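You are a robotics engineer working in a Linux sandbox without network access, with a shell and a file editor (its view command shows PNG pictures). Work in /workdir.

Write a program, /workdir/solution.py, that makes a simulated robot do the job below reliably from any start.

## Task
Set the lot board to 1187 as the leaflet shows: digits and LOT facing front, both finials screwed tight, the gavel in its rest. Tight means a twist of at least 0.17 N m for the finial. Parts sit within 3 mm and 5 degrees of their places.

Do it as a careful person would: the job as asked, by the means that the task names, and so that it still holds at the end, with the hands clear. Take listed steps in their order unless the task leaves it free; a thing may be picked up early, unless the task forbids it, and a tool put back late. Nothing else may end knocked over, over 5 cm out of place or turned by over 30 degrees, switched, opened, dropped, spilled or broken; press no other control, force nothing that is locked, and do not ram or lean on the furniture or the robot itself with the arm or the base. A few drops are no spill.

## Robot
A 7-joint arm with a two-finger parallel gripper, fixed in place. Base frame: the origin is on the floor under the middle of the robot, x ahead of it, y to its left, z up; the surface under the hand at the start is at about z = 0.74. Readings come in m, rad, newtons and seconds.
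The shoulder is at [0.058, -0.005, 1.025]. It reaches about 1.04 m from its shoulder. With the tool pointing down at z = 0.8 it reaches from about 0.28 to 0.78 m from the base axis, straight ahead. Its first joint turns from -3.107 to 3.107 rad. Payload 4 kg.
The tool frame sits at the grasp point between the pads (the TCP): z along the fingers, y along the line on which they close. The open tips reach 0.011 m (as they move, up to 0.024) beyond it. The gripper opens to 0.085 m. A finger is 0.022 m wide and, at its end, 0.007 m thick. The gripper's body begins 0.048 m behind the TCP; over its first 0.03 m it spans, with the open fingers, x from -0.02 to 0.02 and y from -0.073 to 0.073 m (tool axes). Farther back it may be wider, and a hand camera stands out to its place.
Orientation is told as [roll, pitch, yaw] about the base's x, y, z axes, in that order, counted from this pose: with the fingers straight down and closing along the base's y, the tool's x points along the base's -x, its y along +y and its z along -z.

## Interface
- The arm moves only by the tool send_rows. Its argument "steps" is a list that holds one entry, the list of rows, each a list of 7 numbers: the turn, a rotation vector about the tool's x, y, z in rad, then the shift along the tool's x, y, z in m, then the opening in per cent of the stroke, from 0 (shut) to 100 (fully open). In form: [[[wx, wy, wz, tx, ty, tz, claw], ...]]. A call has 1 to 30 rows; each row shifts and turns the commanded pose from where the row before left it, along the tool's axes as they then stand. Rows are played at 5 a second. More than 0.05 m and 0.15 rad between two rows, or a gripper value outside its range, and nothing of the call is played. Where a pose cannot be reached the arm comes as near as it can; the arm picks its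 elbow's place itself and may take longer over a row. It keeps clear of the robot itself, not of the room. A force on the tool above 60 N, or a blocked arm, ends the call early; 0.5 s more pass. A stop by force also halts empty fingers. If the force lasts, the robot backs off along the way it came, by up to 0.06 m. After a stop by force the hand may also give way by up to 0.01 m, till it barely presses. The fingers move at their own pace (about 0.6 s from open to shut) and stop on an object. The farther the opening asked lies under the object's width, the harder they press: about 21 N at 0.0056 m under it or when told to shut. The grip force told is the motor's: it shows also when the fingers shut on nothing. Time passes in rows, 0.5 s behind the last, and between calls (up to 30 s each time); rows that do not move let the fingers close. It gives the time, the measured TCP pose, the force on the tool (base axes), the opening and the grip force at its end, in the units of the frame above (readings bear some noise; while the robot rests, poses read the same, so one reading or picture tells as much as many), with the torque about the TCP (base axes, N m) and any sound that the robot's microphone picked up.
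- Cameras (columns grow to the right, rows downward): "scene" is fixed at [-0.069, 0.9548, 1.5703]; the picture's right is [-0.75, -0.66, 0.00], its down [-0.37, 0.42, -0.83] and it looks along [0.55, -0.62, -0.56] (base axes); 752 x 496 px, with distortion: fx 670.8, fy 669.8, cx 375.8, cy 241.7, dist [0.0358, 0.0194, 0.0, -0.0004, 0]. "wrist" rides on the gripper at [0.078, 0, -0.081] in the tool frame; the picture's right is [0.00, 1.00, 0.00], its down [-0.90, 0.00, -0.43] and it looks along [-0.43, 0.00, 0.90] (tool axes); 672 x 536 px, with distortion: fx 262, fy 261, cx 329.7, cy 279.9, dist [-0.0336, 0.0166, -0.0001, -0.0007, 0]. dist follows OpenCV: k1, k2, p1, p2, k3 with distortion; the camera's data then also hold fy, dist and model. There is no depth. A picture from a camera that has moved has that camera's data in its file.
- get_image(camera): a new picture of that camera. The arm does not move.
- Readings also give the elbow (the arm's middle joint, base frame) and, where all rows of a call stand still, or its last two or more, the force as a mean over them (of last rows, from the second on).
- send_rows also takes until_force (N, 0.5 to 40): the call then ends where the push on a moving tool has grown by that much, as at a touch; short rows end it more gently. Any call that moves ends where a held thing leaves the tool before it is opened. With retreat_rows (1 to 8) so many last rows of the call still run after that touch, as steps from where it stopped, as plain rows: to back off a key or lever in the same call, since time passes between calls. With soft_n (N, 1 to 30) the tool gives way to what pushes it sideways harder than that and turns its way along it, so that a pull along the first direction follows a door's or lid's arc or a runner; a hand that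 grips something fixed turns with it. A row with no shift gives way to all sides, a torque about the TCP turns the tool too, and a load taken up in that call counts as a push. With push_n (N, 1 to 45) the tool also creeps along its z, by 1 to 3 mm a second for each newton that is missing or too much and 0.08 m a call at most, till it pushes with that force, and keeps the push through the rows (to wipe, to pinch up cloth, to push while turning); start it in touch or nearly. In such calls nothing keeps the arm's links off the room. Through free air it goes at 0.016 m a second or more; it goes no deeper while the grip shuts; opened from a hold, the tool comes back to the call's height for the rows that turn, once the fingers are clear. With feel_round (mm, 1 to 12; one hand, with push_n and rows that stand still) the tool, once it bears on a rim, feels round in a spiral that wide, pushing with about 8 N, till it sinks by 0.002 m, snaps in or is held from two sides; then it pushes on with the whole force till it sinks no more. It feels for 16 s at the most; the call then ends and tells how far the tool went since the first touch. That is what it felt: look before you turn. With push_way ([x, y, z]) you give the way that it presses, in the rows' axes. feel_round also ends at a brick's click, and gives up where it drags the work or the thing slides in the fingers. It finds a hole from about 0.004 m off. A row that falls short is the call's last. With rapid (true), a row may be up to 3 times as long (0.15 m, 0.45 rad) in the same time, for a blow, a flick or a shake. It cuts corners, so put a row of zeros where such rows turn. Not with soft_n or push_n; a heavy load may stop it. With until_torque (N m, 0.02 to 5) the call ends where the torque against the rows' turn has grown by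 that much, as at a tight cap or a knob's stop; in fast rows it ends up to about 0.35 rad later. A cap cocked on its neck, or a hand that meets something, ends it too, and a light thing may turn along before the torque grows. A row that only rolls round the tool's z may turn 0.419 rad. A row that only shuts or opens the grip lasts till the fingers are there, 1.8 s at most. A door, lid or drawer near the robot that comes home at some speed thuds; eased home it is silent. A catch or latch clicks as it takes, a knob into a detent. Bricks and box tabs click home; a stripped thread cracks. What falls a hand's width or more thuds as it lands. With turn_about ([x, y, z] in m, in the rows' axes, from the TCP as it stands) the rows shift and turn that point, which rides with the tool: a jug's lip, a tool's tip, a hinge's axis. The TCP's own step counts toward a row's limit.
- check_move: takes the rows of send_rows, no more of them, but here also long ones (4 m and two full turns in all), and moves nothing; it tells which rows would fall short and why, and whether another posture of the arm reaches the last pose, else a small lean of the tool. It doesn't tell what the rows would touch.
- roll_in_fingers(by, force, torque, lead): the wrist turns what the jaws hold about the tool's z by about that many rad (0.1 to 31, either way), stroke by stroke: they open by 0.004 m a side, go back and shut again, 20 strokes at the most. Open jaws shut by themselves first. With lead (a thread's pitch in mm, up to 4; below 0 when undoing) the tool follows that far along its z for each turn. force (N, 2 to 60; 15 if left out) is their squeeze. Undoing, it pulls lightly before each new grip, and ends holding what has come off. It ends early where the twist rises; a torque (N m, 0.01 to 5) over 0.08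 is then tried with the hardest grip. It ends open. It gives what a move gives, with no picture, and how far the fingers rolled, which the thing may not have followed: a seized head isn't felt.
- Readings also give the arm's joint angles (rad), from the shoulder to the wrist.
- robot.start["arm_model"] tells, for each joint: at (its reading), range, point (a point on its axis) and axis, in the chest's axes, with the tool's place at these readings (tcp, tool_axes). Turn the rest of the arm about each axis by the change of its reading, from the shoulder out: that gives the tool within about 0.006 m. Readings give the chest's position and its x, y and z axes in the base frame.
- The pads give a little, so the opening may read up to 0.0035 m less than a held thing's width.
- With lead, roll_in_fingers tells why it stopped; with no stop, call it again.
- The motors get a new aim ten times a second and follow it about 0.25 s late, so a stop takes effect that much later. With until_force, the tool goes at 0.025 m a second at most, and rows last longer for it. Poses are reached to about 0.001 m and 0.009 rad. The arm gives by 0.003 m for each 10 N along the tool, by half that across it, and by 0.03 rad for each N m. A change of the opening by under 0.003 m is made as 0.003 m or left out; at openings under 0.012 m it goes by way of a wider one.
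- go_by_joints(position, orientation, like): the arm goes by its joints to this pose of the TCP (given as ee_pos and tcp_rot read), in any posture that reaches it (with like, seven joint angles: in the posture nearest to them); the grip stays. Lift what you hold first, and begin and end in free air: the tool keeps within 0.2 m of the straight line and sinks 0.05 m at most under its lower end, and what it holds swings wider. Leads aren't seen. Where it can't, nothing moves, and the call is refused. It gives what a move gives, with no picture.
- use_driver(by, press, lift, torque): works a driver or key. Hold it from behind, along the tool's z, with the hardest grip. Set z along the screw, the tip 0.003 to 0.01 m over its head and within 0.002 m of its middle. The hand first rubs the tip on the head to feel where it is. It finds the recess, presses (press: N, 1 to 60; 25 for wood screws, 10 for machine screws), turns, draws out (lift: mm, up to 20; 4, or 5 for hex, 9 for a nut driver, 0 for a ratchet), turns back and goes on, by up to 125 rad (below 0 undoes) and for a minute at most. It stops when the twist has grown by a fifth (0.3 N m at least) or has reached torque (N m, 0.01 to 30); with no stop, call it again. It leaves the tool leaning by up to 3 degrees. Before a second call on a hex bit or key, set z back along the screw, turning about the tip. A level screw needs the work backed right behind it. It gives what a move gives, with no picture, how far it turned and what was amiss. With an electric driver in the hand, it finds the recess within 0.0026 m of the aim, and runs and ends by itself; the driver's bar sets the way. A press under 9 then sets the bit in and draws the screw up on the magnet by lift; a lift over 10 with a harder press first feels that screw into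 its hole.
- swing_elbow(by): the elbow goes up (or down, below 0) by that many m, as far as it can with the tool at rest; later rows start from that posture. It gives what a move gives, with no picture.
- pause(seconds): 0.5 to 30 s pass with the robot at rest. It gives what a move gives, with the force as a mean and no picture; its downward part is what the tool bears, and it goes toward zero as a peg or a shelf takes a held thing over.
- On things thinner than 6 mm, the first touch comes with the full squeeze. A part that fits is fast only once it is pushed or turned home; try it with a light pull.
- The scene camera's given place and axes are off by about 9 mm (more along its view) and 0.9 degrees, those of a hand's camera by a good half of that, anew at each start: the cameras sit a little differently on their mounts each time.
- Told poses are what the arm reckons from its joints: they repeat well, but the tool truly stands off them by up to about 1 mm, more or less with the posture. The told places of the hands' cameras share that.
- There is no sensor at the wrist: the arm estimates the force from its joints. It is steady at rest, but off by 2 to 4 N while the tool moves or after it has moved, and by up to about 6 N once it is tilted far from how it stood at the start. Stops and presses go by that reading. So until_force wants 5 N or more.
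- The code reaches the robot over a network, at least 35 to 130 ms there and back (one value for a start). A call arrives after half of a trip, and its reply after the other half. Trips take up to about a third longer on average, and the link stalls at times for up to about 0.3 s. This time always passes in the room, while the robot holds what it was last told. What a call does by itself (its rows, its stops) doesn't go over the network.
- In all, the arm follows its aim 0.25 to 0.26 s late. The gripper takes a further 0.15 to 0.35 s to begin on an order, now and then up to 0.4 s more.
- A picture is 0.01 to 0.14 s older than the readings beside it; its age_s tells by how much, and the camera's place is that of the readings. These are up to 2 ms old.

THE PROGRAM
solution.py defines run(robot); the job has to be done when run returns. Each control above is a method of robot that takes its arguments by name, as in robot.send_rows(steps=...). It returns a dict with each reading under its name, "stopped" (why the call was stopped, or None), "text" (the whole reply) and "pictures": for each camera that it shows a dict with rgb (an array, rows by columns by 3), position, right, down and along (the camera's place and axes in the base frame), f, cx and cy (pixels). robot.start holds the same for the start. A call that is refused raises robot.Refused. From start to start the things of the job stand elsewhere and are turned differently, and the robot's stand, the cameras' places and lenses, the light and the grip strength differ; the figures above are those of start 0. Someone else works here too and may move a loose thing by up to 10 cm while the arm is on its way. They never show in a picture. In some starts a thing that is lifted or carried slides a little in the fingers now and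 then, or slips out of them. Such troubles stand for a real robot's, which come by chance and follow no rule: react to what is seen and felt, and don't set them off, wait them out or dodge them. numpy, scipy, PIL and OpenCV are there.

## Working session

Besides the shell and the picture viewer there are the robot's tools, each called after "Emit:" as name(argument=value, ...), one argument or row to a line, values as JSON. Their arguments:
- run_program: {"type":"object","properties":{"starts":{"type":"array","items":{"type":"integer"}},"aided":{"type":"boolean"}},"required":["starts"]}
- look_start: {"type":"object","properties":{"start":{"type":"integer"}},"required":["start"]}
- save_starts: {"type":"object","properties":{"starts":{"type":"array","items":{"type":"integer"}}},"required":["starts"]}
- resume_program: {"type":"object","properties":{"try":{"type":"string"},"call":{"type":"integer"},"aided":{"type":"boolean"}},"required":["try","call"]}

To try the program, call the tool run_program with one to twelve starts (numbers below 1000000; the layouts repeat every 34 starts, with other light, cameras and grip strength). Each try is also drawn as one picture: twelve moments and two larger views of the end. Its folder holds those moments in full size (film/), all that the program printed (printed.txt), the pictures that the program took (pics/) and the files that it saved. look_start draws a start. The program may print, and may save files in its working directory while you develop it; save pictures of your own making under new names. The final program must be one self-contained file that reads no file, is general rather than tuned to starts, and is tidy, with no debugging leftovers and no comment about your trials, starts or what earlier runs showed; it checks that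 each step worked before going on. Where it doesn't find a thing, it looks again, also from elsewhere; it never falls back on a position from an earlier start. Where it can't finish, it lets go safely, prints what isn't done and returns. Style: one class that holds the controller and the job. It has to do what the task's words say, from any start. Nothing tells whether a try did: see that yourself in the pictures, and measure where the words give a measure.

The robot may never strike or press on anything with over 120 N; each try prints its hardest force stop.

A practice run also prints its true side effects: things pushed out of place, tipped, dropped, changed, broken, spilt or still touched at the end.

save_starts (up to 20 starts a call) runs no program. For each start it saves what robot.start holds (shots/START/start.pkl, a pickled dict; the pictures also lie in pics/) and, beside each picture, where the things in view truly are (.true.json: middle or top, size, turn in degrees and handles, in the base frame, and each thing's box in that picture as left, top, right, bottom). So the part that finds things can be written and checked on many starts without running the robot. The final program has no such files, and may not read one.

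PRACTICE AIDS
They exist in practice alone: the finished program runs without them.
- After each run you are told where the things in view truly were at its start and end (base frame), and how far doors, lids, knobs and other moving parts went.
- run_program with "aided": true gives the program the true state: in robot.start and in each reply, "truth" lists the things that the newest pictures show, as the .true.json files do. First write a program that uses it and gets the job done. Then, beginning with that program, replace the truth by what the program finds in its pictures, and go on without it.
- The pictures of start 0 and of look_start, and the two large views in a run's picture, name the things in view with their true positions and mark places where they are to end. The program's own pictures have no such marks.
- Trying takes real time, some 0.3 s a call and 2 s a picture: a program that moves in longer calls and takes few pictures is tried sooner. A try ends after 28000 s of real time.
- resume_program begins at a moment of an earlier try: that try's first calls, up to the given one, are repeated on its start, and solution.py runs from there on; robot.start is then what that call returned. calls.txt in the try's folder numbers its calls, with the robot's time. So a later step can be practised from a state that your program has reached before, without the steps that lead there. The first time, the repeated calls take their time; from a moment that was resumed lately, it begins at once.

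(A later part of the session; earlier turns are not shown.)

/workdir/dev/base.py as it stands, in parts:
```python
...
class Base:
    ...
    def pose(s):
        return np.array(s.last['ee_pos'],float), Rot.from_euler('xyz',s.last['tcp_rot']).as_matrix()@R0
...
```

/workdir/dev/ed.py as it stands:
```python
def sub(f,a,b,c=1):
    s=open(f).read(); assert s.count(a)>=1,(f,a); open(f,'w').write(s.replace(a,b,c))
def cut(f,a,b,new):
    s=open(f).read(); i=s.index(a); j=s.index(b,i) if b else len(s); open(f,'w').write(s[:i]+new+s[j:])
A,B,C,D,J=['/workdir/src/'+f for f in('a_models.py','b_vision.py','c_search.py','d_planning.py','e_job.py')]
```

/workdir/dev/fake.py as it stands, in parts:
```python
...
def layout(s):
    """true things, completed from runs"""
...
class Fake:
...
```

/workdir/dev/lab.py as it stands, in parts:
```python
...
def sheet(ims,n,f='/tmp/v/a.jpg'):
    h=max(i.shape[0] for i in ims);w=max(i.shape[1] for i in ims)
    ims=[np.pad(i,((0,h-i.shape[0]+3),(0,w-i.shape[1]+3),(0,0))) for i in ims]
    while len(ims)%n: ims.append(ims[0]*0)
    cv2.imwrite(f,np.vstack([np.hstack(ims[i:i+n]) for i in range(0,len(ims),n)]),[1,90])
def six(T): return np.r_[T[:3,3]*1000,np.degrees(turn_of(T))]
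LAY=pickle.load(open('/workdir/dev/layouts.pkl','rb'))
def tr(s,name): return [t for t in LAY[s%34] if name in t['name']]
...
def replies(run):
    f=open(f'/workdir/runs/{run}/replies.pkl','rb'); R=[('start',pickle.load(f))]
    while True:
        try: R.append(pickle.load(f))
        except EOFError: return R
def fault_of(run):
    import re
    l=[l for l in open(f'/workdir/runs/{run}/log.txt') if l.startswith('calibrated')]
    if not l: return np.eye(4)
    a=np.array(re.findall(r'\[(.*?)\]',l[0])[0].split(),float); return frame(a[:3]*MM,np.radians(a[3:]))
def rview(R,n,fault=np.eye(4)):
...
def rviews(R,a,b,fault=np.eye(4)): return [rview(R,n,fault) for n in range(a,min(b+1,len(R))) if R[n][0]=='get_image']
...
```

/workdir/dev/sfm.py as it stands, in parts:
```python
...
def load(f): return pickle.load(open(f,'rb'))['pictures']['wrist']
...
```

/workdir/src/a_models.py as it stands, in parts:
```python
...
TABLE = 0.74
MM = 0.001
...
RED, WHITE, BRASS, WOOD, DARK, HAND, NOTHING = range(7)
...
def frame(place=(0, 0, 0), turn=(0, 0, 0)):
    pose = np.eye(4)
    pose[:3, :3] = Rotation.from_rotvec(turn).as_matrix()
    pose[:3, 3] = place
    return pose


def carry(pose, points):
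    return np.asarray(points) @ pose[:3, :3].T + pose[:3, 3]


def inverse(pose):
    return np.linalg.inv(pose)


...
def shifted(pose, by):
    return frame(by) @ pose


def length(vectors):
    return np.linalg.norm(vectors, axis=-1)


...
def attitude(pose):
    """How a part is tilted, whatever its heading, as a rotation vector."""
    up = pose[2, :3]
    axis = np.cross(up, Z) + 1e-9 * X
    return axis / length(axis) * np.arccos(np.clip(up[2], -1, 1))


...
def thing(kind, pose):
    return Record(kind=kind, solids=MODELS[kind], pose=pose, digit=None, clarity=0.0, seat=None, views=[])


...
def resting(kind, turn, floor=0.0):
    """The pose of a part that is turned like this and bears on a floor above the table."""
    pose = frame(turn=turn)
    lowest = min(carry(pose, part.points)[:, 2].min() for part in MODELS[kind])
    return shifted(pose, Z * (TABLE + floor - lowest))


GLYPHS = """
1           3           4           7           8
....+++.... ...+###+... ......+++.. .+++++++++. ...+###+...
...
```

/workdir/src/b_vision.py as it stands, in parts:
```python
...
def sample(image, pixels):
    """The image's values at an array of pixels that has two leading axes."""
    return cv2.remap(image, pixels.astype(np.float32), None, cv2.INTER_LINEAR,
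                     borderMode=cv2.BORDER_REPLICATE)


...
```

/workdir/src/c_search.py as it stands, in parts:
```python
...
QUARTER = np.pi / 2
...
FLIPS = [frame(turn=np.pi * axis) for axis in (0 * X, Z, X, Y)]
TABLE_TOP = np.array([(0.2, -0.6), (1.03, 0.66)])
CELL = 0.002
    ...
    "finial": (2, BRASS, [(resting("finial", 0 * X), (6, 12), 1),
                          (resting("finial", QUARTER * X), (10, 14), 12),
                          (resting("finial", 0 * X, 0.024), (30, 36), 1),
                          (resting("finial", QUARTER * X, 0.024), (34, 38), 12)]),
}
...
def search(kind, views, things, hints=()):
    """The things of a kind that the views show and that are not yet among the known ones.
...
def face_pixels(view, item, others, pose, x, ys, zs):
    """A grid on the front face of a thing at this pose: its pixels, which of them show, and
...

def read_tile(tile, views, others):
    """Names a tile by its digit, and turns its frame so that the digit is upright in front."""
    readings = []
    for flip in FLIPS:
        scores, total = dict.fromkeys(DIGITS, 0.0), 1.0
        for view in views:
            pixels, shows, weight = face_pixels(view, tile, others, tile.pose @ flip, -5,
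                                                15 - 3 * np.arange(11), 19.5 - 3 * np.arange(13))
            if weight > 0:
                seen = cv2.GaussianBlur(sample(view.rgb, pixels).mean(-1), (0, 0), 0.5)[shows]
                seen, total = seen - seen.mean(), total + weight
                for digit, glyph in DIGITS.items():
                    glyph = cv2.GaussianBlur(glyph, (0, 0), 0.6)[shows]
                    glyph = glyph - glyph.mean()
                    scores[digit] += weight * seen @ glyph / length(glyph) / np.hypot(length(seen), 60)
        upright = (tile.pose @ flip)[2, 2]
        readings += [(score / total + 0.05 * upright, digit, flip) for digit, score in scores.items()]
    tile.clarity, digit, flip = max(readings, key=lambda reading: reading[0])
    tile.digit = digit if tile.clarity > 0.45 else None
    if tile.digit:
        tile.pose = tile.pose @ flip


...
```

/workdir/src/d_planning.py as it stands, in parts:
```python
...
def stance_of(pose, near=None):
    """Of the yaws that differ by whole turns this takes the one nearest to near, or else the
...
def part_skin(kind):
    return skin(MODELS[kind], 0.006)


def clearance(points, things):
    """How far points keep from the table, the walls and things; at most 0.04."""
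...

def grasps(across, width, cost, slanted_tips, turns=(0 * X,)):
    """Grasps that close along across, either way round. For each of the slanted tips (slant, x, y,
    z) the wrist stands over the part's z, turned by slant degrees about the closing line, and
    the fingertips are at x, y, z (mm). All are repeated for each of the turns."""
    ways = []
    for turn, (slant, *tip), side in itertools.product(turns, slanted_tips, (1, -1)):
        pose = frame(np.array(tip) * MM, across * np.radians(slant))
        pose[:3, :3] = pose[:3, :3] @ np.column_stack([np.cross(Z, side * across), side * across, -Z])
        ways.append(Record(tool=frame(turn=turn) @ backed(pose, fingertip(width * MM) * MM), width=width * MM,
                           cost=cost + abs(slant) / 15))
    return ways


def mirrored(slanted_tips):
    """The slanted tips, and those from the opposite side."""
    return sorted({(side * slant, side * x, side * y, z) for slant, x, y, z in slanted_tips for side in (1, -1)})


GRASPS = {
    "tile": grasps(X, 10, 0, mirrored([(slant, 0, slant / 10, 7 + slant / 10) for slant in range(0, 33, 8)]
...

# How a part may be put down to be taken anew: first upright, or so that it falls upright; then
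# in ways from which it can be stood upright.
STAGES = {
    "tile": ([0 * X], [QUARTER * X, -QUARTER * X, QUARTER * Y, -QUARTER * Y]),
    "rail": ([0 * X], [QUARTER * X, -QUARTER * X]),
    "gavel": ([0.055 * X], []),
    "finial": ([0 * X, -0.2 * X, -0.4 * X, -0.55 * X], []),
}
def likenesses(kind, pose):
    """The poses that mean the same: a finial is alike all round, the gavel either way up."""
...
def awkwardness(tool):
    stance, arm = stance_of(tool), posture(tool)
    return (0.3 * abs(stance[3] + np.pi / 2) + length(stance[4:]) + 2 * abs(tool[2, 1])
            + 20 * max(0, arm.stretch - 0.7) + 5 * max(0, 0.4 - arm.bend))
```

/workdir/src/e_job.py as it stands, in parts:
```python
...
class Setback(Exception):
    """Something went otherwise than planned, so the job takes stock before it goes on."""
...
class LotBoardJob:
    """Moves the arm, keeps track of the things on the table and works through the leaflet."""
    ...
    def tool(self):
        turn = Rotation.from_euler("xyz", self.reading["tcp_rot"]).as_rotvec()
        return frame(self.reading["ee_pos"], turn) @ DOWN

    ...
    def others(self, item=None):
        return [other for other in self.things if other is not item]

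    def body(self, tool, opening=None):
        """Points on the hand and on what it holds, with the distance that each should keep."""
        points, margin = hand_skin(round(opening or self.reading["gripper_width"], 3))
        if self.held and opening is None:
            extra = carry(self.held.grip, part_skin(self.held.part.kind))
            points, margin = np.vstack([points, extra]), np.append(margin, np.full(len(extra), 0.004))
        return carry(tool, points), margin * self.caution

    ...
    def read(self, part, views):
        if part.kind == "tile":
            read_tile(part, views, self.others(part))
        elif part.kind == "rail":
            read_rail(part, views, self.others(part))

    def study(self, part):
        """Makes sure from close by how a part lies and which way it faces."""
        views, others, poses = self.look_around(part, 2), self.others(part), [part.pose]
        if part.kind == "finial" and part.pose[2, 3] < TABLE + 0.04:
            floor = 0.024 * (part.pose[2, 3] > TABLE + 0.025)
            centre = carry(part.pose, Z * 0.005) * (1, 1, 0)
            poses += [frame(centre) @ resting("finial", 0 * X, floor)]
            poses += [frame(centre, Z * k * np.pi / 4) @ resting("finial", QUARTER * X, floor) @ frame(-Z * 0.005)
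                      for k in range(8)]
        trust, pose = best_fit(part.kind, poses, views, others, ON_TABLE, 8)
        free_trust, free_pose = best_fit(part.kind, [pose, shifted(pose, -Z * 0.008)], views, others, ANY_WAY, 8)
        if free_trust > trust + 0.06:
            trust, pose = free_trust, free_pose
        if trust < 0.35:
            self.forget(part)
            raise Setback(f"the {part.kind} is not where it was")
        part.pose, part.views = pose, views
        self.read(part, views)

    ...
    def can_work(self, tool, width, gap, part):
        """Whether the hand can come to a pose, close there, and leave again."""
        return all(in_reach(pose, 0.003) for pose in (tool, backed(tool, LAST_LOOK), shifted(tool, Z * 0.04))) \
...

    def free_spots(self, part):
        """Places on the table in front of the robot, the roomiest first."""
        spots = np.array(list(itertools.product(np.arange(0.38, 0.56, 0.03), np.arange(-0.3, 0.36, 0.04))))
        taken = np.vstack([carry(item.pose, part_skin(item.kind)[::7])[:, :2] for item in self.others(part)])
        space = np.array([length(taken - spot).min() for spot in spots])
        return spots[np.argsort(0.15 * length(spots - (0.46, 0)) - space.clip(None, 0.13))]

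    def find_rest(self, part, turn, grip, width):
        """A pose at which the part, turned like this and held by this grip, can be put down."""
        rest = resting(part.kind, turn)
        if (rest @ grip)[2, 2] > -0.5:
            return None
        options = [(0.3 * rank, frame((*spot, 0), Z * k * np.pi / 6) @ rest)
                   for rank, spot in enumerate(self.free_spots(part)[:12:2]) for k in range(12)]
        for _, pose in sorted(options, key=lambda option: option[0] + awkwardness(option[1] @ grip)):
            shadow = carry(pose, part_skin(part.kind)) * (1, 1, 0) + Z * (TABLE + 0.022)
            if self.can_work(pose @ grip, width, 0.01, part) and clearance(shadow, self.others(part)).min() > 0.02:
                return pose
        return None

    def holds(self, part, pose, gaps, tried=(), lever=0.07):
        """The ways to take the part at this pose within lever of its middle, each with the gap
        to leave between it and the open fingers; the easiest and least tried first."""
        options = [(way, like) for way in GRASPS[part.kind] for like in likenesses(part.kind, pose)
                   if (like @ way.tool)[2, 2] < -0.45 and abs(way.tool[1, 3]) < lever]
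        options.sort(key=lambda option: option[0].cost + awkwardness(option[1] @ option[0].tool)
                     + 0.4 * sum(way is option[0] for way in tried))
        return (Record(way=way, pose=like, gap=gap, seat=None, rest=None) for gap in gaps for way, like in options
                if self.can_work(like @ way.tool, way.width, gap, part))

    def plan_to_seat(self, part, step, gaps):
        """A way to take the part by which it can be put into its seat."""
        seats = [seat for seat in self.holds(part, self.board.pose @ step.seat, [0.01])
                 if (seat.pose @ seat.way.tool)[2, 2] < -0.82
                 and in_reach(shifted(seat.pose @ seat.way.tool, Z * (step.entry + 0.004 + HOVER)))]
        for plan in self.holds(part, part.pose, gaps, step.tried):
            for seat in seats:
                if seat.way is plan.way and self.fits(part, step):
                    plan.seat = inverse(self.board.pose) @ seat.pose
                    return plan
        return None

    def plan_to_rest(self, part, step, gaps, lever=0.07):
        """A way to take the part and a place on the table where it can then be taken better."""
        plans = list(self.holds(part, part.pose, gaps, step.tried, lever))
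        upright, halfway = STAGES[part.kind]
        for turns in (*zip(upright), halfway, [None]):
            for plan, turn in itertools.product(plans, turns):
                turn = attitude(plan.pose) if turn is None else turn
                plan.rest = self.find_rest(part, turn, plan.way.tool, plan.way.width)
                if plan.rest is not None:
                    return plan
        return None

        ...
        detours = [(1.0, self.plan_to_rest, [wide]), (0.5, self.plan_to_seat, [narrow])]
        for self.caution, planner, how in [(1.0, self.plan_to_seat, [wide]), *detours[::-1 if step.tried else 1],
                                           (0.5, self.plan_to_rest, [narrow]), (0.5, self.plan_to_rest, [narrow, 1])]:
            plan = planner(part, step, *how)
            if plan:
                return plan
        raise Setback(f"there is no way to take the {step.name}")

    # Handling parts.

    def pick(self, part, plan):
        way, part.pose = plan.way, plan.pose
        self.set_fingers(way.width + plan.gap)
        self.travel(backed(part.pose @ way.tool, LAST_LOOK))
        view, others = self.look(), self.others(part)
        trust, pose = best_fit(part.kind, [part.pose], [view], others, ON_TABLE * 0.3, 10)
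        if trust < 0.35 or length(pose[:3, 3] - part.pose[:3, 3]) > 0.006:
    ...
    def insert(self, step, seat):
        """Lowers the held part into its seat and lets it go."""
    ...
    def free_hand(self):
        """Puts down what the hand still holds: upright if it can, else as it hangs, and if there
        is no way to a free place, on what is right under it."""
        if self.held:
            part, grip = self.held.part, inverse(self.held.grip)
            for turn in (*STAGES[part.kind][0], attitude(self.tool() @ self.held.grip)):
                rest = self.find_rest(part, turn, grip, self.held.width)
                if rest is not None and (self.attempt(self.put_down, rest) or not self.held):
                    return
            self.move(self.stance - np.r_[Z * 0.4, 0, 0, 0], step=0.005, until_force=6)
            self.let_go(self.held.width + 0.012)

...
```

```bash
cd /workdir; for d in runs/01[45]_*; do awk -v d=$d '/  plan /{p=$2" "$3} /slipped/{n[p]++; s=s" | "p} END{print d, s}' $d/log.txt; done; grep -h "studied.*rail" runs/01[0-5]_*/log.txt | cut -c1-120 | awk '{print}' | tail -40
```

```text
runs/014_start0 
runs/014_start1 
runs/014_start10  | right finial
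runs/014_start19 
runs/014_start21 
runs/014_start22  | gavel grasp
runs/014_start28 
runs/014_start4 
runs/014_start6 
runs/014_start8  | left finial
runs/015_start11 
runs/015_start12  | tile 1
runs/015_start13 
runs/015_start14 
runs/015_start15  | left finial | left finial
runs/015_start16 
runs/015_start17 
runs/015_start18 
runs/015_start2 
runs/015_start5  | left finial | left finial | left finial
runs/015_start7  | tile 2
runs/015_start9  | tile 4 | header rail | right finial | gavel grasp
  studied #183 rail None 0.47 [745.6 -49.7 755.    0.   -0.    3.4]
  studied #141 rail None 0.92 [ 636.6 -252.5  755.    -0.     0.     5.8]
  studied #127 rail None 0.48 [ 690.3 -252.5  755.     0.     0.     3.6]
  studied #129 rail None 0.93 [ 679.8 -114.2  755.    -0.    -0.     0.2]
  studied #164 rail None 0.92 [ 443.8   84.3  756.1    0.8    0.3 -149.3]
  studied #131 rail None 0.93 [ 579.1 -255.5  755.     0.    -0.  -176.6]
  studied #126 rail None 0.91 [ 579.  -264.8  755.     0.    -0.     0.1]
  studied #130 rail None 0.47 [745.5 -49.9 755.    0.   -0.    3.4]
  studied #132 rail None 0.92 [ 636.3 -252.2  755.     0.     0.     5.8]
  studied #130 rail None 0.92 [ 640.3 -203.3  755.     0.    -0.     0.3]
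  studied #125 rail None 0.47 [ 686.1 -360.9  755.     0.    -0.    -4.5]
  studied #124 rail None 0.48 [ 690.  -251.9  755.     0.    -0.     3.4]
  studied #121 rail None 0.93 [ 679.8 -114.5  755.    -0.    -0.     0.3]
  studied #165 rail None 0.44 [669.5 202.2 881.1   0.4  -0.2   0.3]
  studied #125 rail None 0.9 [643.   10.2 755.   -0.   -0.  174.6]
  studied #175 rail None 0.16 [571.1  49.8 857.7  20.    2.5 175.8]
  studied #202 rail None 0.91 [561.9  52.2 872.6  -3.4  -2.9  -3.7]
  studied #117 rail None 0.92 [ 443.4   83.7  755.    -0.    -0.  -149.1]
  studied #128 rail None 0.93 [ 579.2 -255.5  755.     0.    -0.  -176.7]
  studied #125 rail None 0.92 [ 579.1 -264.7  755.     0.     0.     0. ]
  studied #125 rail None 0.89 [ 590.1 -280.3  755.     0.    -0.     0.2]
  studied #126 rail None 0.47 [ 645.2 -295.3  755.    -0.     0.     2.1]
  studied #127 rail None 0.92 [ 590.4 -205.5  755.    -0.    -0.    -1.4]
  studied #128 rail None 0.92 [ 591.3 -257.6  755.    -0.    -0.    -3.5]
  studied #128 rail None 0.93 [ 635.1 -203.4  755.     0.    -0.    -3.9]
  studied #125 rail None 0.48 [ 621.  -295.6  755.     0.     0.    -0.9]
  studied #119 rail None 0.48 [ 689.9 -207.6  755.    -0.     0.    -1.9]
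  studied #125 rail None 0.47 [ 704.5 -202.2  755.     0.    -0.  -173.1]
  studied #126 rail None 0.88 [ 643.7 -368.4  755.    -0.    -0.   178.9]
  studied #155 rail None 0.92 [ 630.9 -271.7  755.     0.    -0.     6.4]
  studied #177 rail None 0.47 [ 674.4 -260.2  755.     0.     0.     2.5]
  studied #208 rail None 0.47 [ 684.9 -258.7  755.    -0.    -0.     4.1]
```

```bash
cd /workdir; rm -f /tmp/v/a.jpg; cat > /tmp/t3.py <<'E'
import sys; sys.path.insert(0,'/workdir/dev')
from lab import *
import re
ims=[];acc=[]
for d in sorted(glob.glob('/workdir/runs/01[45]_*')):
    run=d.split('/')[-1]
    for l in open(d+'/log.txt'):
        if 'studied' in l and ' rail ' in l:
            n=int(re.search(r'#(\d+)',l)[1]); a=np.array(re.findall(r'\[(.*?)\]',l)[0].split(),float)
            R=replies(run); vs=rviews(R,n-7,n,fault_of(run))[-2:]
            t=thing('rail',frame(a[:3]*MM,np.radians(a[3:])))
            for v in vs:
                px,sh,w=face_pixels(v,t,[],t.pose,-13,np.linspace(60,-60,241),np.linspace(15,-15,61))
                if w>3:
                    im=sample(v.rgb,px); ims.append(cv2.putText(im[...,::-1].astype(np.uint8).copy(),'%.0f'%w,(0,12),0,.4,(255,255,255))); acc.append((w,im))
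m=sum(w*i for w,i in acc)/sum(w for w,i in acc); np.save('/tmp/lot.npy',m)
ims.append(m[...,::-1].astype(np.uint8))
sheet(ims,5)
E
python3 /tmp/t3.py
```

```text
(no output)
```

View /tmp/v/a.jpg

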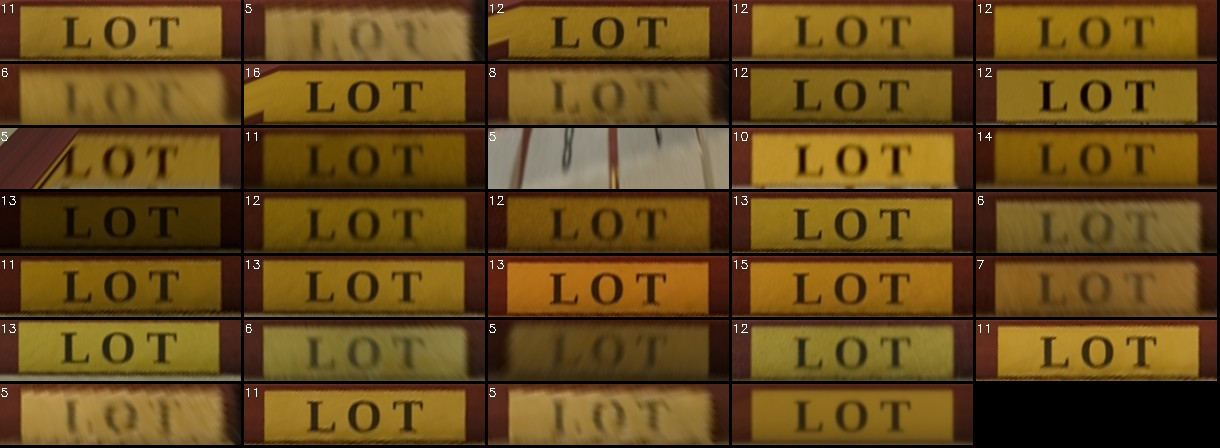

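```bash
cd /workdir; cat > /tmp/t3.py <<'E'
import sys; sys.path.insert(0,'/workdir/dev')
from lab import *
import re
acc=[];keep=[]
for d in sorted(glob.glob('/workdir/runs/01[45]_*')):
    run=d.split('/')[-1]
    for l in open(d+'/log.txt'):
        if 'studied' in l and ' rail ' in l:
            n=int(re.search(r'#(\d+)',l)[1]); a=np.array(re.findall(r'\[(.*?)\]',l)[0].split(),float)
            R=replies(run); vs=rviews(R,n-7,n,fault_of(run))[-2:]
            t=thing('rail',frame(a[:3]*MM,np.radians(a[3:]))); keep.append((run,t.pose,vs))
            for v in vs:
                px,sh,w=face_pixels(v,t,[],t.pose,-14,np.linspace(30,-30,41),np.linspace(9,-9,13))
                if w>9:
                    im=sample(v.rgb,px).mean(-1); acc.append(im/np.percentile(im,85))
m=np.mean(acc,0); print(m.min())
for r in m: print(''.join('#' if x<.6 else '+' if x<.82 else '.' for x in r))
pickle.dump([(r,p,[v.__dict__ for v in vs]) for r,p,vs in keep],open('/tmp/rails.pkl','wb'))
E
python3 /tmp/t3.py
```

```text
0.2575552
...................++....................
..###+..........+##+++#+......#++###++#+.
..+##...........##....##+.....#..+##..++.
..+##..........###....+##.....+..+##...+.
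..+##..........##+.....##+.......+##.....
..+##..........##+.....##+.......+##.....
..+##..........##+.....##+.......+##.....
..+##..........###....+##........+##.....
..+##....++....+##....+##........+##.....
..+##++++##.....##++++##+........###+....
.+####++##+.....++#++##+........+###++...
.++++++++++.......+++++.........++++++...
+++++++++++++++++++++++++++++++++++..++++
```

```bash
cd /workdir; cp -r src /tmp/src_015; cat > /tmp/e.py <<'E'
import sys; sys.path.insert(0,'/workdir/dev')
from ed import *
cut(A,'GLYPHS = """',None,'''def glyphs(drawing):
    """Grey pictures by name, from drawings that stand side by side under their names."""
    names, *rows = [line.split() for line in drawing.strip().split("\\n")]
    return {name: np.array([["#+.".index(mark) for mark in row[k]] for row in rows], np.float32)
            for k, name in enumerate(names)}


DIGITS = glyphs("""
'''+open(A).read().split('GLYPHS = """\n')[1].split('"""')[0]+'''""")
HEADING = glyphs("""
LOT
.........................................
..###+..........+##+++#+......#++###++#+.
..+##...........##....##+.....#..+##..++.
..+##..........###....+##.....+..+##...+.
..+##..........##+.....##+.......+##.....
..+##..........##+.....##+.......+##.....
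..+##..........##+.....##+.......+##.....
..+##..........###....+##........+##.....
..+##....++....+##....+##........+##.....
..+##++++##.....##++++##+........###+....
.+####++##+.....++#++##+........+###++...
""")
''')
cut(C,'def read_tile(',None,'''def match_glyphs(item, views, others, pose, x, candidates, pitch):
    """How well the views bear out each glyph on the front face of a thing at this pose."""
    scores, total = dict.fromkeys(candidates, 0.0), 1.0
    downs, acrosses = (pitch * ((count - 1) / 2 - np.arange(count)) for count in [*candidates.values()][0].shape)
    for view in views:
        pixels, shows, weight = face_pixels(view, item, others, pose, x, acrosses, downs + 1.5)
        if weight > 0:
            seen = cv2.GaussianBlur(sample(view.rgb, pixels).mean(-1), (0, 0), 0.5)[shows]
            seen, total = seen - seen.mean(), total + weight
            for name, glyph in candidates.items():
                glyph = cv2.GaussianBlur(glyph, (0, 0), 0.6)[shows]
                glyph = glyph - glyph.mean()
                scores[name] += weight * seen @ glyph / length(glyph) / np.hypot(length(seen), 60)
    return {name: score / total + 0.05 * pose[2, 2] for name, score in scores.items()}


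def read_tile(tile, views, others):
    """Names a tile by its digit, and turns its frame so that the digit is upright in front."""
    readings = [(score, digit, flip) for flip in FLIPS
                for digit, score in match_glyphs(tile, views, others, tile.pose @ flip, -5, DIGITS, 3).items()]
    tile.clarity, digit, flip = max(readings, key=lambda reading: reading[0])
    tile.digit = digit if tile.clarity > 0.45 else None
    if tile.digit:
        tile.pose = tile.pose @ flip


def read_rail(rail, views, others):
    """Turns the rail's frame so that the brass plate is in front, with its letters upright."""
    shares = []
    for flip in FLIPS[:2]:
        brass, total = 0.5, 1.0
        for view in views:
            pixels, shows, weight = face_pixels(view, rail, others, rail.pose @ flip, -13,
                                                np.linspace(-46, 46, 24), np.linspace(-8, 8, 5))
            if weight > 0:
                brass += weight * (1 - sample(view.tints[RED], pixels)[shows].mean() / 255)
                total += weight
        shares.append(brass / total)
    rail.clarity = abs(shares[0] - shares[1])
    front = rail.pose @ FLIPS[np.argmax(shares)]
    rail.pose = max(front, front @ FLIPS[2],
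                    key=lambda pose: match_glyphs(rail, views, others, pose, -14, HEADING, 1.5)["LOT"])
''')
E
python3 /tmp/e.py; cat > /tmp/t4.py <<'E'
import sys; sys.path.insert(0,'/workdir/dev')
from lab import *
for run,p,vs in pickle.load(open('/tmp/rails.pkl','rb')):
    vs=[Record(**v) for v in vs]; t=thing('rail',p)
    print(run,[round(match_glyphs(t,vs,[],q,-14,HEADING,1.5)['LOT']-0.05*q[2,2],2) for q in (p,p@FLIPS[2],p@frame((0,.002,0)),p@frame((0,.002,0))@FLIPS[2],p@frame((0,-.002,0)),p@frame((0,-.002,0))@FLIPS[2])])
E
python3 /tmp/t4.py
```

```text
014_start0 [np.float64(0.83), np.float64(0.21), np.float64(0.41), np.float64(0.47), np.float64(0.45), np.float64(-0.13)]
014_start1 [np.float64(0.84), np.float64(0.31), np.float64(0.29), np.float64(0.52), np.float64(0.58), np.float64(-0.08)]
014_start10 [np.float64(0.87), np.float64(0.2), np.float64(0.39), np.float64(0.48), np.float64(0.44), np.float64(-0.14)]
014_start19 [np.float64(0.82), np.float64(0.12), np.float64(0.59), np.float64(0.44), np.float64(0.26), np.float64(-0.19)]
014_start21 [np.float64(0.8), np.float64(0.14), np.float64(0.5), np.float64(0.42), np.float64(0.33), np.float64(-0.18)]
014_start22 [np.float64(0.8), np.float64(0.05), np.float64(0.64), np.float64(0.4), np.float64(0.18), np.float64(-0.2)]
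014_start22 [np.float64(0.76), np.float64(0.31), np.float64(0.2), np.float64(0.48), np.float64(0.56), np.float64(-0.01)]
014_start28 [np.float64(0.84), np.float64(0.21), np.float64(0.36), np.float64(0.46), np.float64(0.46), np.float64(-0.14)]
014_start28 [np.float64(-0.03), np.float64(0.18), np.float64(0.03), np.float64(0.19), np.float64(-0.04), np.float64(0.06)]
014_start28 [np.float64(0.83), np.float64(0.28), np.float64(0.28), np.float64(0.53), np.float64(0.5), np.float64(-0.07)]
014_start4 [np.float64(0.86), np.float64(0.13), np.float64(0.48), np.float64(0.44), np.float64(0.36), np.float64(-0.18)]
014_start6 [np.float64(0.8), np.float64(0.14), np.float64(0.34), np.float64(0.39), np.float64(0.4), np.float64(-0.14)]
014_start8 [np.float64(0.86), np.float64(0.22), np.float64(0.39), np.float64(0.48), np.float64(0.46), np.float64(-0.12)]
015_start11 [np.float64(0.86), np.float64(0.16), np.float64(0.48), np.float64(0.47), np.float64(0.33), np.float64(-0.16)]
015_start13 [np.float64(0.79), np.float64(0.05), np.float64(0.64), np.float64(0.4), np.float64(0.19), np.float64(-0.21)]
015_start14 [np.float64(0.81), np.float64(0.18), np.float64(0.3), np.float64(0.41), np.float64(0.47), np.float64(-0.13)]
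015_start15 [np.float64(0.84), np.float64(0.1), np.float64(0.51), np.float64(0.41), np.float64(0.28), np.float64(-0.17)]
015_start16 [np.float64(0.88), np.float64(0.18), np.float64(0.46), np.float64(0.47), np.float64(0.35), np.float64(-0.16)]
015_start17 [np.float64(0.71), np.float64(0.03), np.float64(0.64), np.float64(0.35), np.float64(0.14), np.float64(-0.22)]
015_start18 [np.float64(0.6), np.float64(-0.09), np.float64(0.64), np.float64(0.22), np.float64(0.02), np.float64(-0.26)]
015_start2 [np.float64(0.0), np.float64(0.0), np.float64(0.0), np.float64(0.0), np.float64(0.0), np.float64(0.0)]
015_start5 [np.float64(0.27), np.float64(0.19), np.float64(-0.12), np.float64(0.16), np.float64(0.56), np.float64(0.03)]
015_start7 [np.float64(0.88), np.float64(0.18), np.float64(0.46), np.float64(0.48), np.float64(0.37), np.float64(-0.16)]
015_start9 [np.float64(0.71), np.float64(0.23), np.float64(0.27), np.float64(0.41), np.float64(0.5), np.float64(-0.06)]
015_start9 [np.float64(0.78), np.float64(0.12), np.float64(0.47), np.float64(0.4), np.float64(0.34), np.float64(-0.17)]
```

```bash
cd /workdir; cat > /tmp/e.py <<'E'
import sys; sys.path.insert(0,'/workdir/dev')
from ed import *
sub(C,'return {name: score / total + 0.05 * pose[2, 2] for name, score in scores.items()}','return {name: score / total for name, score in scores.items()}')
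sub(C,'readings = [(score, digit, flip) for flip in FLIPS','readings = [(score + 0.05 * (tile.pose @ flip)[2, 2], digit, flip) for flip in FLIPS')
cut(C,'''    front = rail.pose @ FLIPS[np.argmax(shares)]''',None,'''    readings = []
    for pose in rail.pose @ FLIPS[np.argmax(shares)] @ [FLIPS[0], FLIPS[2]]:
        scores = [match_glyphs(rail, views, others, pose @ frame(Y * along * MM), -14, HEADING, 1.5)["LOT"]
                  for along in range(-3, 4)]
        readings.append((max(0.55, *scores) + 0.02 * pose[2, 2], pose))
    rail.pose = max(readings, key=lambda reading: reading[0])[1]
''')
# finial on its rim and ball
sub(C,'''TABLE_TOP =''','''ON_ITS_HEAD = 1.88 * X
TABLE_TOP =''')
sub(C,'''                          (resting("finial", QUARTER * X), (10, 14), 12),
''','''                          (resting("finial", QUARTER * X), (10, 14), 12),
                          (resting("finial", ON_ITS_HEAD), (9, 13), 12),
''')
sub(J,'''            poses += [frame(centre, Z * k * np.pi / 4) @ resting("finial", QUARTER * X, floor) @ frame(-Z * 0.005)
                      for k in range(8)]''','''            poses += [frame(centre + Y * 0, Z * k * np.pi / 4) @ frame(Y * 0.005) @ resting("finial", turn, floor)
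                      for k in range(8) for turn in (QUARTER * X, ON_ITS_HEAD)]'''.replace(' + Y * 0,',','))
# grasps
cut(D,'GRASPS = {','# How a part may be put down','''def reaching(points, slants, depths):
    """Slanted tips, for closing along x, that reach past points (y, z) by the depths."""
    return [(slant, 0, y + depth * np.sin(np.radians(slant)), z - depth * np.cos(np.radians(slant)))
            for (y, z), slant, depth in itertools.product(points, slants, depths)]


GRASPS = {
    "tile": grasps(X, 10, 0, mirrored([(slant, 0, slant / 10, 7 + slant / 10) for slant in range(0, 33, 8)]
                                      + [(45, 0, 0, 10), (60, 0, 0, 10), (90, 0, 0, 0)]), (0 * X, np.pi * Y))
    + grasps(Y, 46, 3, mirrored([(0, 0, 0, 14), (45, 4.5, 0, 14), (60, 2.5, 0, 14), (90, -3, 0, 0)]), (0 * X, np.pi * X)),
    "rail": [way for y, z, cost in ((30, -8, 0), (55, -8, 1), (30, 2, 1.2), (55, 2, 2.2))
             for way in grasps(X, 26, cost, mirrored([(slant, 0, y, z) for slant in range(-24, 25, 12)]))]
    + grasps(X, 26, 2, mirrored([(0, 0, 0, -8), (45, 0, 0, -4)]), (0 * X, np.pi * Y))
    + grasps(X, 30, 2, mirrored([(0, 0, 0, -8), (45, 0, 0, -2)]), (QUARTER * Y, -QUARTER * Y)),
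    "gavel": [way for lean, depth, cost in ((-14, 9, 0), (-16, 8.4, 0.1), (-19, 7.5, 0.3), (-10, 10, 0.6), (-26, 5, 1),
                                            (0, 11, 2), (19, 7.5, 3), (45, 3, 4), (-45, 3, 4))
              for way in grasps(X, 11, cost, [(0, 0, -38, -depth), (0, 0, -48, 1 - depth)], [np.radians(lean) * Y])],
    "finial": grasps(X, 23.5, 0, [(0, 0, 0, -4.5), (12, 0, 4, -2.3), (24, 0, 6, 0), (45, 0, 2, -2), (55, 0, 3.5, 2),
                                  (65, 0, 5, 4), (78, 0, 7.5, 5.5), (90, 0, 9.7, 6), (102, 0, 7.5, 0), (114, 0, 5.3, -2)])
    + grasps(X, 23.5, 3, [(slant, 0, 3.5, 2) for slant in (78, 90, 102)]),
}

# Grasps that serve only to get a fallen part out of a tight corner.
ALL_ROUND = range(-180, 180, 15)
ODD_GRASPS = {
    "tile": grasps(X, 10, 0, reaching(itertools.product((-14, 14), (-26, 0, 26)), ALL_ROUND, [4]), price=0)
    + grasps(X, 46, 0, reaching([(0, z) for z in range(-26, 27, 13)], ALL_ROUND, (3, -1)), [QUARTER * Z], price=0)
    + grasps(X, 70, 1, reaching([(y, 0) for y in (-14, 0, 14)], ALL_ROUND, (3, -1)), [QUARTER * Y], price=0),
    "rail": [way for y in (0, 30, 55, 85, 115) for width, turns in ((26, (0, 2)), (30, (1, -1)))
             for way in grasps(X, width, y / 20, mirrored(reaching([(y, 0)], range(-45, 46, 15), (8, -2))),
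                               np.outer(turns, QUARTER * Y))],
    "gavel": grasps(X, 66, 0, reaching([(0, 0)], range(-30, 31, 15), (10, 4)))
    + [way for y, width in ((-48, 11), (-75, 12), (-110, 13))
       for way in grasps(X, width, -y / 30, reaching([(y, 0)], range(-30, 31, 15), [4]), np.outer(range(-2, 3), 0.4 * Y))],
    "finial": grasps(X, 23.5, 0, reaching([(0, 0)], range(0, 181, 15), (4, 1)), price=0)
    + grasps(X, 32, 1, [(slant, -9, 7, 0) for slant in range(60, 121, 15)], [QUARTER * Y], price=0),
}

''')
sub(D,'def grasps(across, width, cost, slanted_tips, turns=(0 * X,)):','def grasps(across, width, cost, slanted_tips, turns=(0 * X,), price=1 / 15):')
sub(D,'''the fingertips are at x, y, z (mm). All are repeated for each of the turns."""''','''the fingertips are at x, y, z (mm). All are repeated for each of the turns. Each degree of slant
    adds price to the cost."""''')
sub(D,'cost=cost + abs(slant) / 15','cost=cost + price * abs(slant)')
cut(J,'    def free_spots','    def plan_to_seat','''    def free_spots(self, part):
        """Places on the table in front of the robot that lie well apart, the roomiest first."""
        spots = np.array(list(itertools.product(np.arange(0.38, 0.63, 0.03), np.arange(-0.34, 0.4, 0.04))))
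        taken = np.vstack([carry(item.pose, part_skin(item.kind)[::7])[:, :2] for item in self.others(part)])
        space = np.array([length(taken - spot).min() for spot in spots])
        chosen = []
        for spot in spots[np.argsort(0.15 * length(spots - (0.46, 0)) - space.clip(None, 0.13))]:
            if len(chosen) < 12 and all(length(spot - other) > 0.055 for other in chosen):
                chosen.append(spot)
        return chosen

    def find_rest(self, part, turn, way):
        """A pose at which the part, turned like this and held this way, can be put down."""
        rest = resting(part.kind, turn)
        points, margin = self.body(rest @ way.tool, way.width + 0.01)
        if (rest @ way.tool)[2, 2] > -0.5 or (clearance(points, []) < margin).any():
            return None
        options = [(0.25 * rank, frame((*spot, 0), Z * k * np.pi / 6) @ rest)
                   for rank, spot in enumerate(self.free_spots(part)) for k in range(12)]
        for _, pose in sorted(options, key=lambda option: option[0] + awkwardness(option[1] @ way.tool)):
            shadow = carry(pose, part_skin(part.kind)) * (1, 1, 0) + Z * (TABLE + 0.022)
            if self.can_work(pose @ way.tool, way.width, 0.01, part) and clearance(shadow, self.others(part)).min() > 0.02:
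                return pose
        return None

    def holds(self, part, pose, gaps, tried=(), ways=GRASPS):
        """The ways to take the part at this pose, each with the gap to leave between it and the
        open fingers; the easiest and least tried first."""
        options = [(way, like) for way in ways[part.kind] for like in likenesses(part.kind, pose)
                   if (like @ way.tool)[2, 2] < -0.45]
        options.sort(key=lambda option: option[0].cost + awkwardness(option[1] @ option[0].tool)
                     + 0.4 * sum(way is option[0] for way in tried))
        return (Record(way=way, pose=like, gap=gap, seat=None, rest=None) for gap in gaps for way, like in options
                if way.width + gap <= 0.085 and self.can_work(like @ way.tool, way.width, gap, part))

''')
cut(J,'    def plan_to_rest','    # Handling parts','''    def plan_to_rest(self, part, step, gaps, ways=GRASPS):
        """A way to take the part and a place on the table where it can then be taken better."""
        plans = list(itertools.islice(self.holds(part, part.pose, gaps, step.tried, ways), 60))
        upright, halfway = STAGES[part.kind]
        for turns in (*zip(upright), halfway, [None]) if ways is GRASPS else [[None]]:
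            for plan, turn in itertools.product(plans, turns):
                plan.rest = self.find_rest(part, attitude(plan.pose) if turn is None else turn, plan.way)
                if plan.rest is not None:
                    return plan
        return None

    def plan(self, part, step):
        """Wide margins round the hand come before narrow ones, unless they have been tried."""
        wide, narrow = (0.018, 0.01), (0.01, 0.007)
        detours = [(1.0, self.plan_to_rest, [wide]), (0.5, self.plan_to_seat, [narrow])]
        for self.caution, planner, how in [
                (1.0, self.plan_to_seat, [wide]), *detours[::-1 if step.tried else 1], (0.5, self.plan_to_rest, [narrow]),
                *((caution, self.plan_to_rest, [narrow, ODD_GRASPS]) for caution in (1.0, 0.5, 0.2))]:
            plan = planner(part, step, *how)
            if plan:
                return plan
        raise Setback(f"there is no way to take the {step.name}")

''')
sub(J,'''            part, grip = self.held.part, inverse(self.held.grip)
''','''            part, way = self.held.part, Record(tool=inverse(self.held.grip), width=self.held.width)
''')
sub(J,'rest = self.find_rest(part, turn, grip, self.held.width)','rest = self.find_rest(part, turn, way)')
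E
python3 /tmp/e.py; cat > dev/t_fall.py <<'E'
"""planning coverage for random falls"""
import sys; sys.path.insert(0,'/workdir/dev')
from fake import *
def settle(kind,T,things,rng):
    """lower a part till it touches, then let it tip to a low centre"""
    pts=part_skin(kind); com=np.array({'gavel':(0,-.03,0),'finial':(0,0,.003)}.get(kind,(0,0,0)))
    def drop(T):
        T=T.copy(); T[2,3]=TABLE+.2
        for _ in range(60):
            g=min((clearance(carry(T,pts),things)).min(),(carry(T,pts)[:,2]-TABLE).min())
            if g<1e-4: break
            T[2,3]-=g
        return T
    T=drop(T); h=carry(T,com)[2]
    for s in np.geomspace(.15,.01,120):
        U=frame(T[:3,3]+np.r_[rng.normal(0,s*.004,2),0],np.r_[rng.normal(0,s,2),0])@shifted(T,-T[:3,3]); U=drop(U); k=carry(U,com)[2]
        if k<h-1e-5: T,h=U,k
    return T
def scene_for(s,k):
    things=layout(s); J=LotBoardJob(Fake()); b=[a for a in things if a.kind=='board']
    if not b: return None
    J.board=b[0]; J.things=things; mine=None
    for i,st in enumerate(J.steps[:k+1]):
        c=[a for a in J.things if a.kind==st.kind and a.digit==st.digit and a.seat is None]
        if not c: return None
        if i<k: c[0].seat=st.seat; c[0].pose=J.board.pose@st.seat
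    return J,c[0]
def chain(J,k,p):
    st=J.steps[k]; out=[]; t=time.time(); ok=False
    for _ in range(5):
        try: pl=J.plan(p,st)
        except Setback as e: out.append('FAIL'); break
        st.tried.append(pl.way); odd=not any(w is pl.way for w in GRASPS[p.kind])
        a=stance_of(pl.pose@pl.way.tool); b=stance_of((J.board.pose@pl.seat if pl.rest is None else pl.rest)@pl.way.tool)
        out.append('%sw%d c%.1f %d>%d%s'%('ODD '*odd,pl.way.width*1000,J.caution,np.degrees(length(a[4:])),np.degrees(length(b[4:])),'' if pl.rest is None else ' R%d'%np.degrees(length(attitude(pl.rest)))))
        if pl.rest is None: ok=True; break
        p.pose=pl.rest
        if st.kind=='finial' and pl.rest[2,2]>.8: p.pose=frame(pl.rest[:3,3]*(1,1,0))@resting('finial',0*X)
        else: p.pose=settle(p.kind,pl.rest,[],np.random.default_rng(0)) if odd or pl.rest[2,3]>0 and abs(pl.rest[2,:3]).max()<.995 else pl.rest
    return ok,' | '.join(out)+' %.0fs'%(time.time()-t)
if __name__=='__main__':
    seed,n=int(sys.argv[1]),int(sys.argv[2]); ks=list(map(int,sys.argv[3].split(',')))
    for i in range(seed,seed+n):
        rng=np.random.default_rng(i); s=rng.integers(34); k=rng.choice(ks); r=scene_for(s,k)
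        if not r: continue
        J,p=r; a=p.pose[:3,3]; b=(J.board.pose@J.steps[k].seat)[:3,3]; at=a+(b-a)*rng.uniform(0,1)+rng.normal(0,.03 if p.kind!='rail' else .015,3)
        turns={'tile':[QUARTER*Y,-QUARTER*Y,QUARTER*Y,-QUARTER*Y,QUARTER*X],'rail':[0*X,0*X,QUARTER*Y,-QUARTER*Y,np.pi*Y],'gavel':[0*X],'finial':[QUARTER*X,ON_ITS_HEAD]}[p.kind]
        yaw=rng.uniform(0,6.28) if p.kind in('tile','finial') else rng.normal(0,.4)+np.pi*rng.integers(2)
        p.pose=settle(p.kind,frame(at,Z*yaw)@frame(turn=turns[rng.integers(len(turns))]),J.others(p),rng); start=six(p.pose).round(0); tilt=np.degrees(length(attitude(p.pose)))
        ok,txt=chain(J,k,p); print('ok ' if ok else 'BAD',i,s,k,p.kind,start[:3],'rel',(start[:2]-J.board.pose[:2,3]*1000).round(0),'tilt %d'%tilt,txt,flush=True)
E
time python3 dev/t_fall.py 0 12 0,1,2,3
```

```text
ok  0 28 2 tile [693. 254. 775.] rel [163. 204.] tilt 67 ODD w70 c1.0 23>23 R67 | w46 c1.0 29>30 R89 | w46 c1.0 45>45 R89 | w46 c1.0 30>59 R0 | w10 c1.0 0>0 5s
ok  1 16 2 tile [627.  52. 805.] rel [ 47. -48.] tilt 82 w46 c1.0 38>0 R89 | w46 c1.0 30>30 R89 | w46 c1.0 29>59 R0 | w10 c1.0 0>0 3s
BAD 2 28 1 tile [661.  98. 793.] rel [131.  48.] tilt 89 w10 c1.0 0>0 R89 | w10 c1.0 0>0 R89 | w10 c1.0 0>0 R89 | w10 c1.0 0>0 R89 | w10 c1.0 0>0 R89 3s
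ok  3 27 0 tile [471. 219. 745.] rel [-109.  169.] tilt 89 w46 c1.0 0>0 R89 | w46 c1.0 29>59 R0 | w10 c1.0 0>0 2s
ok  4 24 3 tile [571. 197. 839.] rel [ 41. 147.] tilt 91 w46 c1.0 44>45 R89 | w46 c1.0 44>45 R0 | w10 c1.0 0>0 2s
ok  5 22 3 tile [617. 211. 769.] rel [-13.  11.] tilt 90 w46 c0.5 45>45 R0 | w10 c1.0 0>0 1s
ok  6 15 2 tile [528. 249. 770.] rel [ -2. 199.] tilt 141 w46 c1.0 6>6 R141 | w46 c1.0 29>59 R0 | w10 c1.0 0>0 2s
BAD 7 32 2 tile [563. 182. 813.] rel [ 33. -18.] tilt 103 w10 c0.5 18>0 R89 | w10 c1.0 30>30 R89 | w10 c1.0 30>30 R89 | w10 c1.0 30>30 R89 | w10 c1.0 30>30 R89 3s
ok  8 24 1 tile [529.  72. 769.] rel [-1. 22.] tilt 89 ODD w46 c1.0 0>0 R89 | w46 c1.0 29>59 R0 | w10 c1.0 0>0 4s
ok  10 26 3 tile [452. 307. 764.] rel [-78. 257.] tilt 69 w46 c0.5 28>45 R0 | w10 c1.0 0>0 1s
BAD 11 4 0 tile [611. 237. 769.] rel [-19. 137.] tilt 89 w46 c0.5 30>30 R89 | w46 c1.0 30>30 R89 | w46 c1.0 30>30 R89 | w46 c1.0 30>30 R89 | w46 c1.0 30>30 R89 4s
real	1m0.776s
user	0m59.662s
sys	0m0.119s
```

```bash
cd /workdir; cat > /tmp/t5.py <<'E'
import sys; sys.path.insert(0,'/workdir/dev')
from t_fall import *
for s,k,turn in ((28,1,QUARTER*X),(4,0,QUARTER*Y)):
    J,p=scene_for(s,k); print([ (a.kind,(a.pose[:2,3]*1000).round(0)) for a in J.things if a.kind!='holder'])
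    print(np.array(J.free_spots(p)))
    p.pose=frame((*J.free_spots(p)[0],0))@resting('tile',turn)
    for h in range(0,12,2):
        p.pose=frame((*J.free_spots(p)[0],0),Z*h*np.pi/6)@resting('tile',turn)
        print(h,[(int(pl.way.width*1000),int(np.degrees(np.arccos(-pl.way.tool[2,2]))),int(J.find_rest(p,0*X,pl.way) is not None)) for pl in J.holds(p,p.pose,[.018])])
E
python3 /tmp/t5.py
```

```text
[('tile', array([570., 128.])), ('tile', array([718., 212.])), ('tile', array([712., 336.])), ('tile', array([501., 440.])), ('rail', array([643.,   9.])), ('gavel', array([ 459., -178.])), ('finial', array([ 607., -166.])), ('finial', array([ 615., -287.])), ('tile', array([514., 316.])), ('board', array([530.,  50.])), ('tile', array([715., 274.])), ('leaflet', array([722., -49.]))]
[[ 0.38 -0.34]
 [ 0.38  0.02]
 [ 0.38  0.26]
 [ 0.38 -0.06]
 [ 0.38  0.1 ]
 [ 0.38  0.34]
 [ 0.38  0.18]
 [ 0.38 -0.26]
 [ 0.38 -0.14]
 [ 0.44 -0.34]
 [ 0.62  0.26]
 [ 0.53 -0.14]]
0 [(10, 89, 0), (10, 90, 0), (10, 89, 0), (10, 90, 0)]
2 [(10, 59, 1), (10, 89, 0), (10, 90, 0)]
4 [(10, 135, 0), (10, 31, 1), (10, 59, 1), (10, 120, 0), (10, 45, 1), (10, 135, 0), (10, 59, 0), (10, 120, 0), (10, 89, 0), (10, 90, 0), (10, 89, 0), (10, 90, 0)]
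6 [(10, 89, 0), (10, 90, 0), (10, 89, 0), (10, 90, 0)]
8 [(10, 120, 0), (10, 89, 0), (10, 90, 0)]
10 [(10, 45, 1), (10, 148, 0), (10, 59, 0), (10, 120, 0), (10, 45, 1), (10, 135, 0), (10, 59, 1), (10, 120, 0), (10, 89, 0), (10, 90, 0), (10, 89, 0), (10, 90, 0)]
[('tile', array([478., 327.])), ('tile', array([614., 346.])), ('tile', array([600., 469.])), ('tile', array([490., 388.])), ('rail', array([444.,  84.])), ('gavel', array([482., -96.])), ('finial', array([757., -92.])), ('finial', array([ 759., -148.])), ('tile', array([467., 266.])), ('tile', array([607., 407.])), ('board', array([630., 100.])), ('leaflet', array([803., 201.]))]
[[ 0.38 -0.22]
 [ 0.44 -0.3 ]
 [ 0.38 -0.3 ]
 [ 0.38 -0.02]
 [ 0.44 -0.22]
 [ 0.62 -0.14]
 [ 0.5  -0.34]
 [ 0.38 -0.14]
 [ 0.44 -0.02]
 [ 0.38  0.06]
 [ 0.5   0.14]
 [ 0.62 -0.34]]
0 [(46, 59, 1), (46, 89, 0), (46, 90, 0), (46, 89, 0), (46, 90, 0)]
2 [(46, 135, 0), (46, 120, 0), (46, 45, 1), (46, 59, 1), (46, 120, 0), (46, 89, 0), (46, 90, 0), (46, 89, 0), (46, 90, 0)]
4 [(46, 120, 0), (46, 89, 0), (46, 90, 0), (46, 89, 0), (46, 90, 0)]
6 [(46, 120, 0), (46, 89, 0), (46, 90, 0), (46, 89, 0), (46, 90, 0)]
8 [(46, 45, 1), (46, 59, 1), (46, 135, 0), (46, 59, 1), (46, 120, 0), (46, 89, 0), (46, 90, 0), (46, 89, 0), (46, 90, 0)]
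10 [(46, 59, 1), (46, 89, 0), (46, 90, 0), (46, 89, 0), (46, 90, 0)]
```

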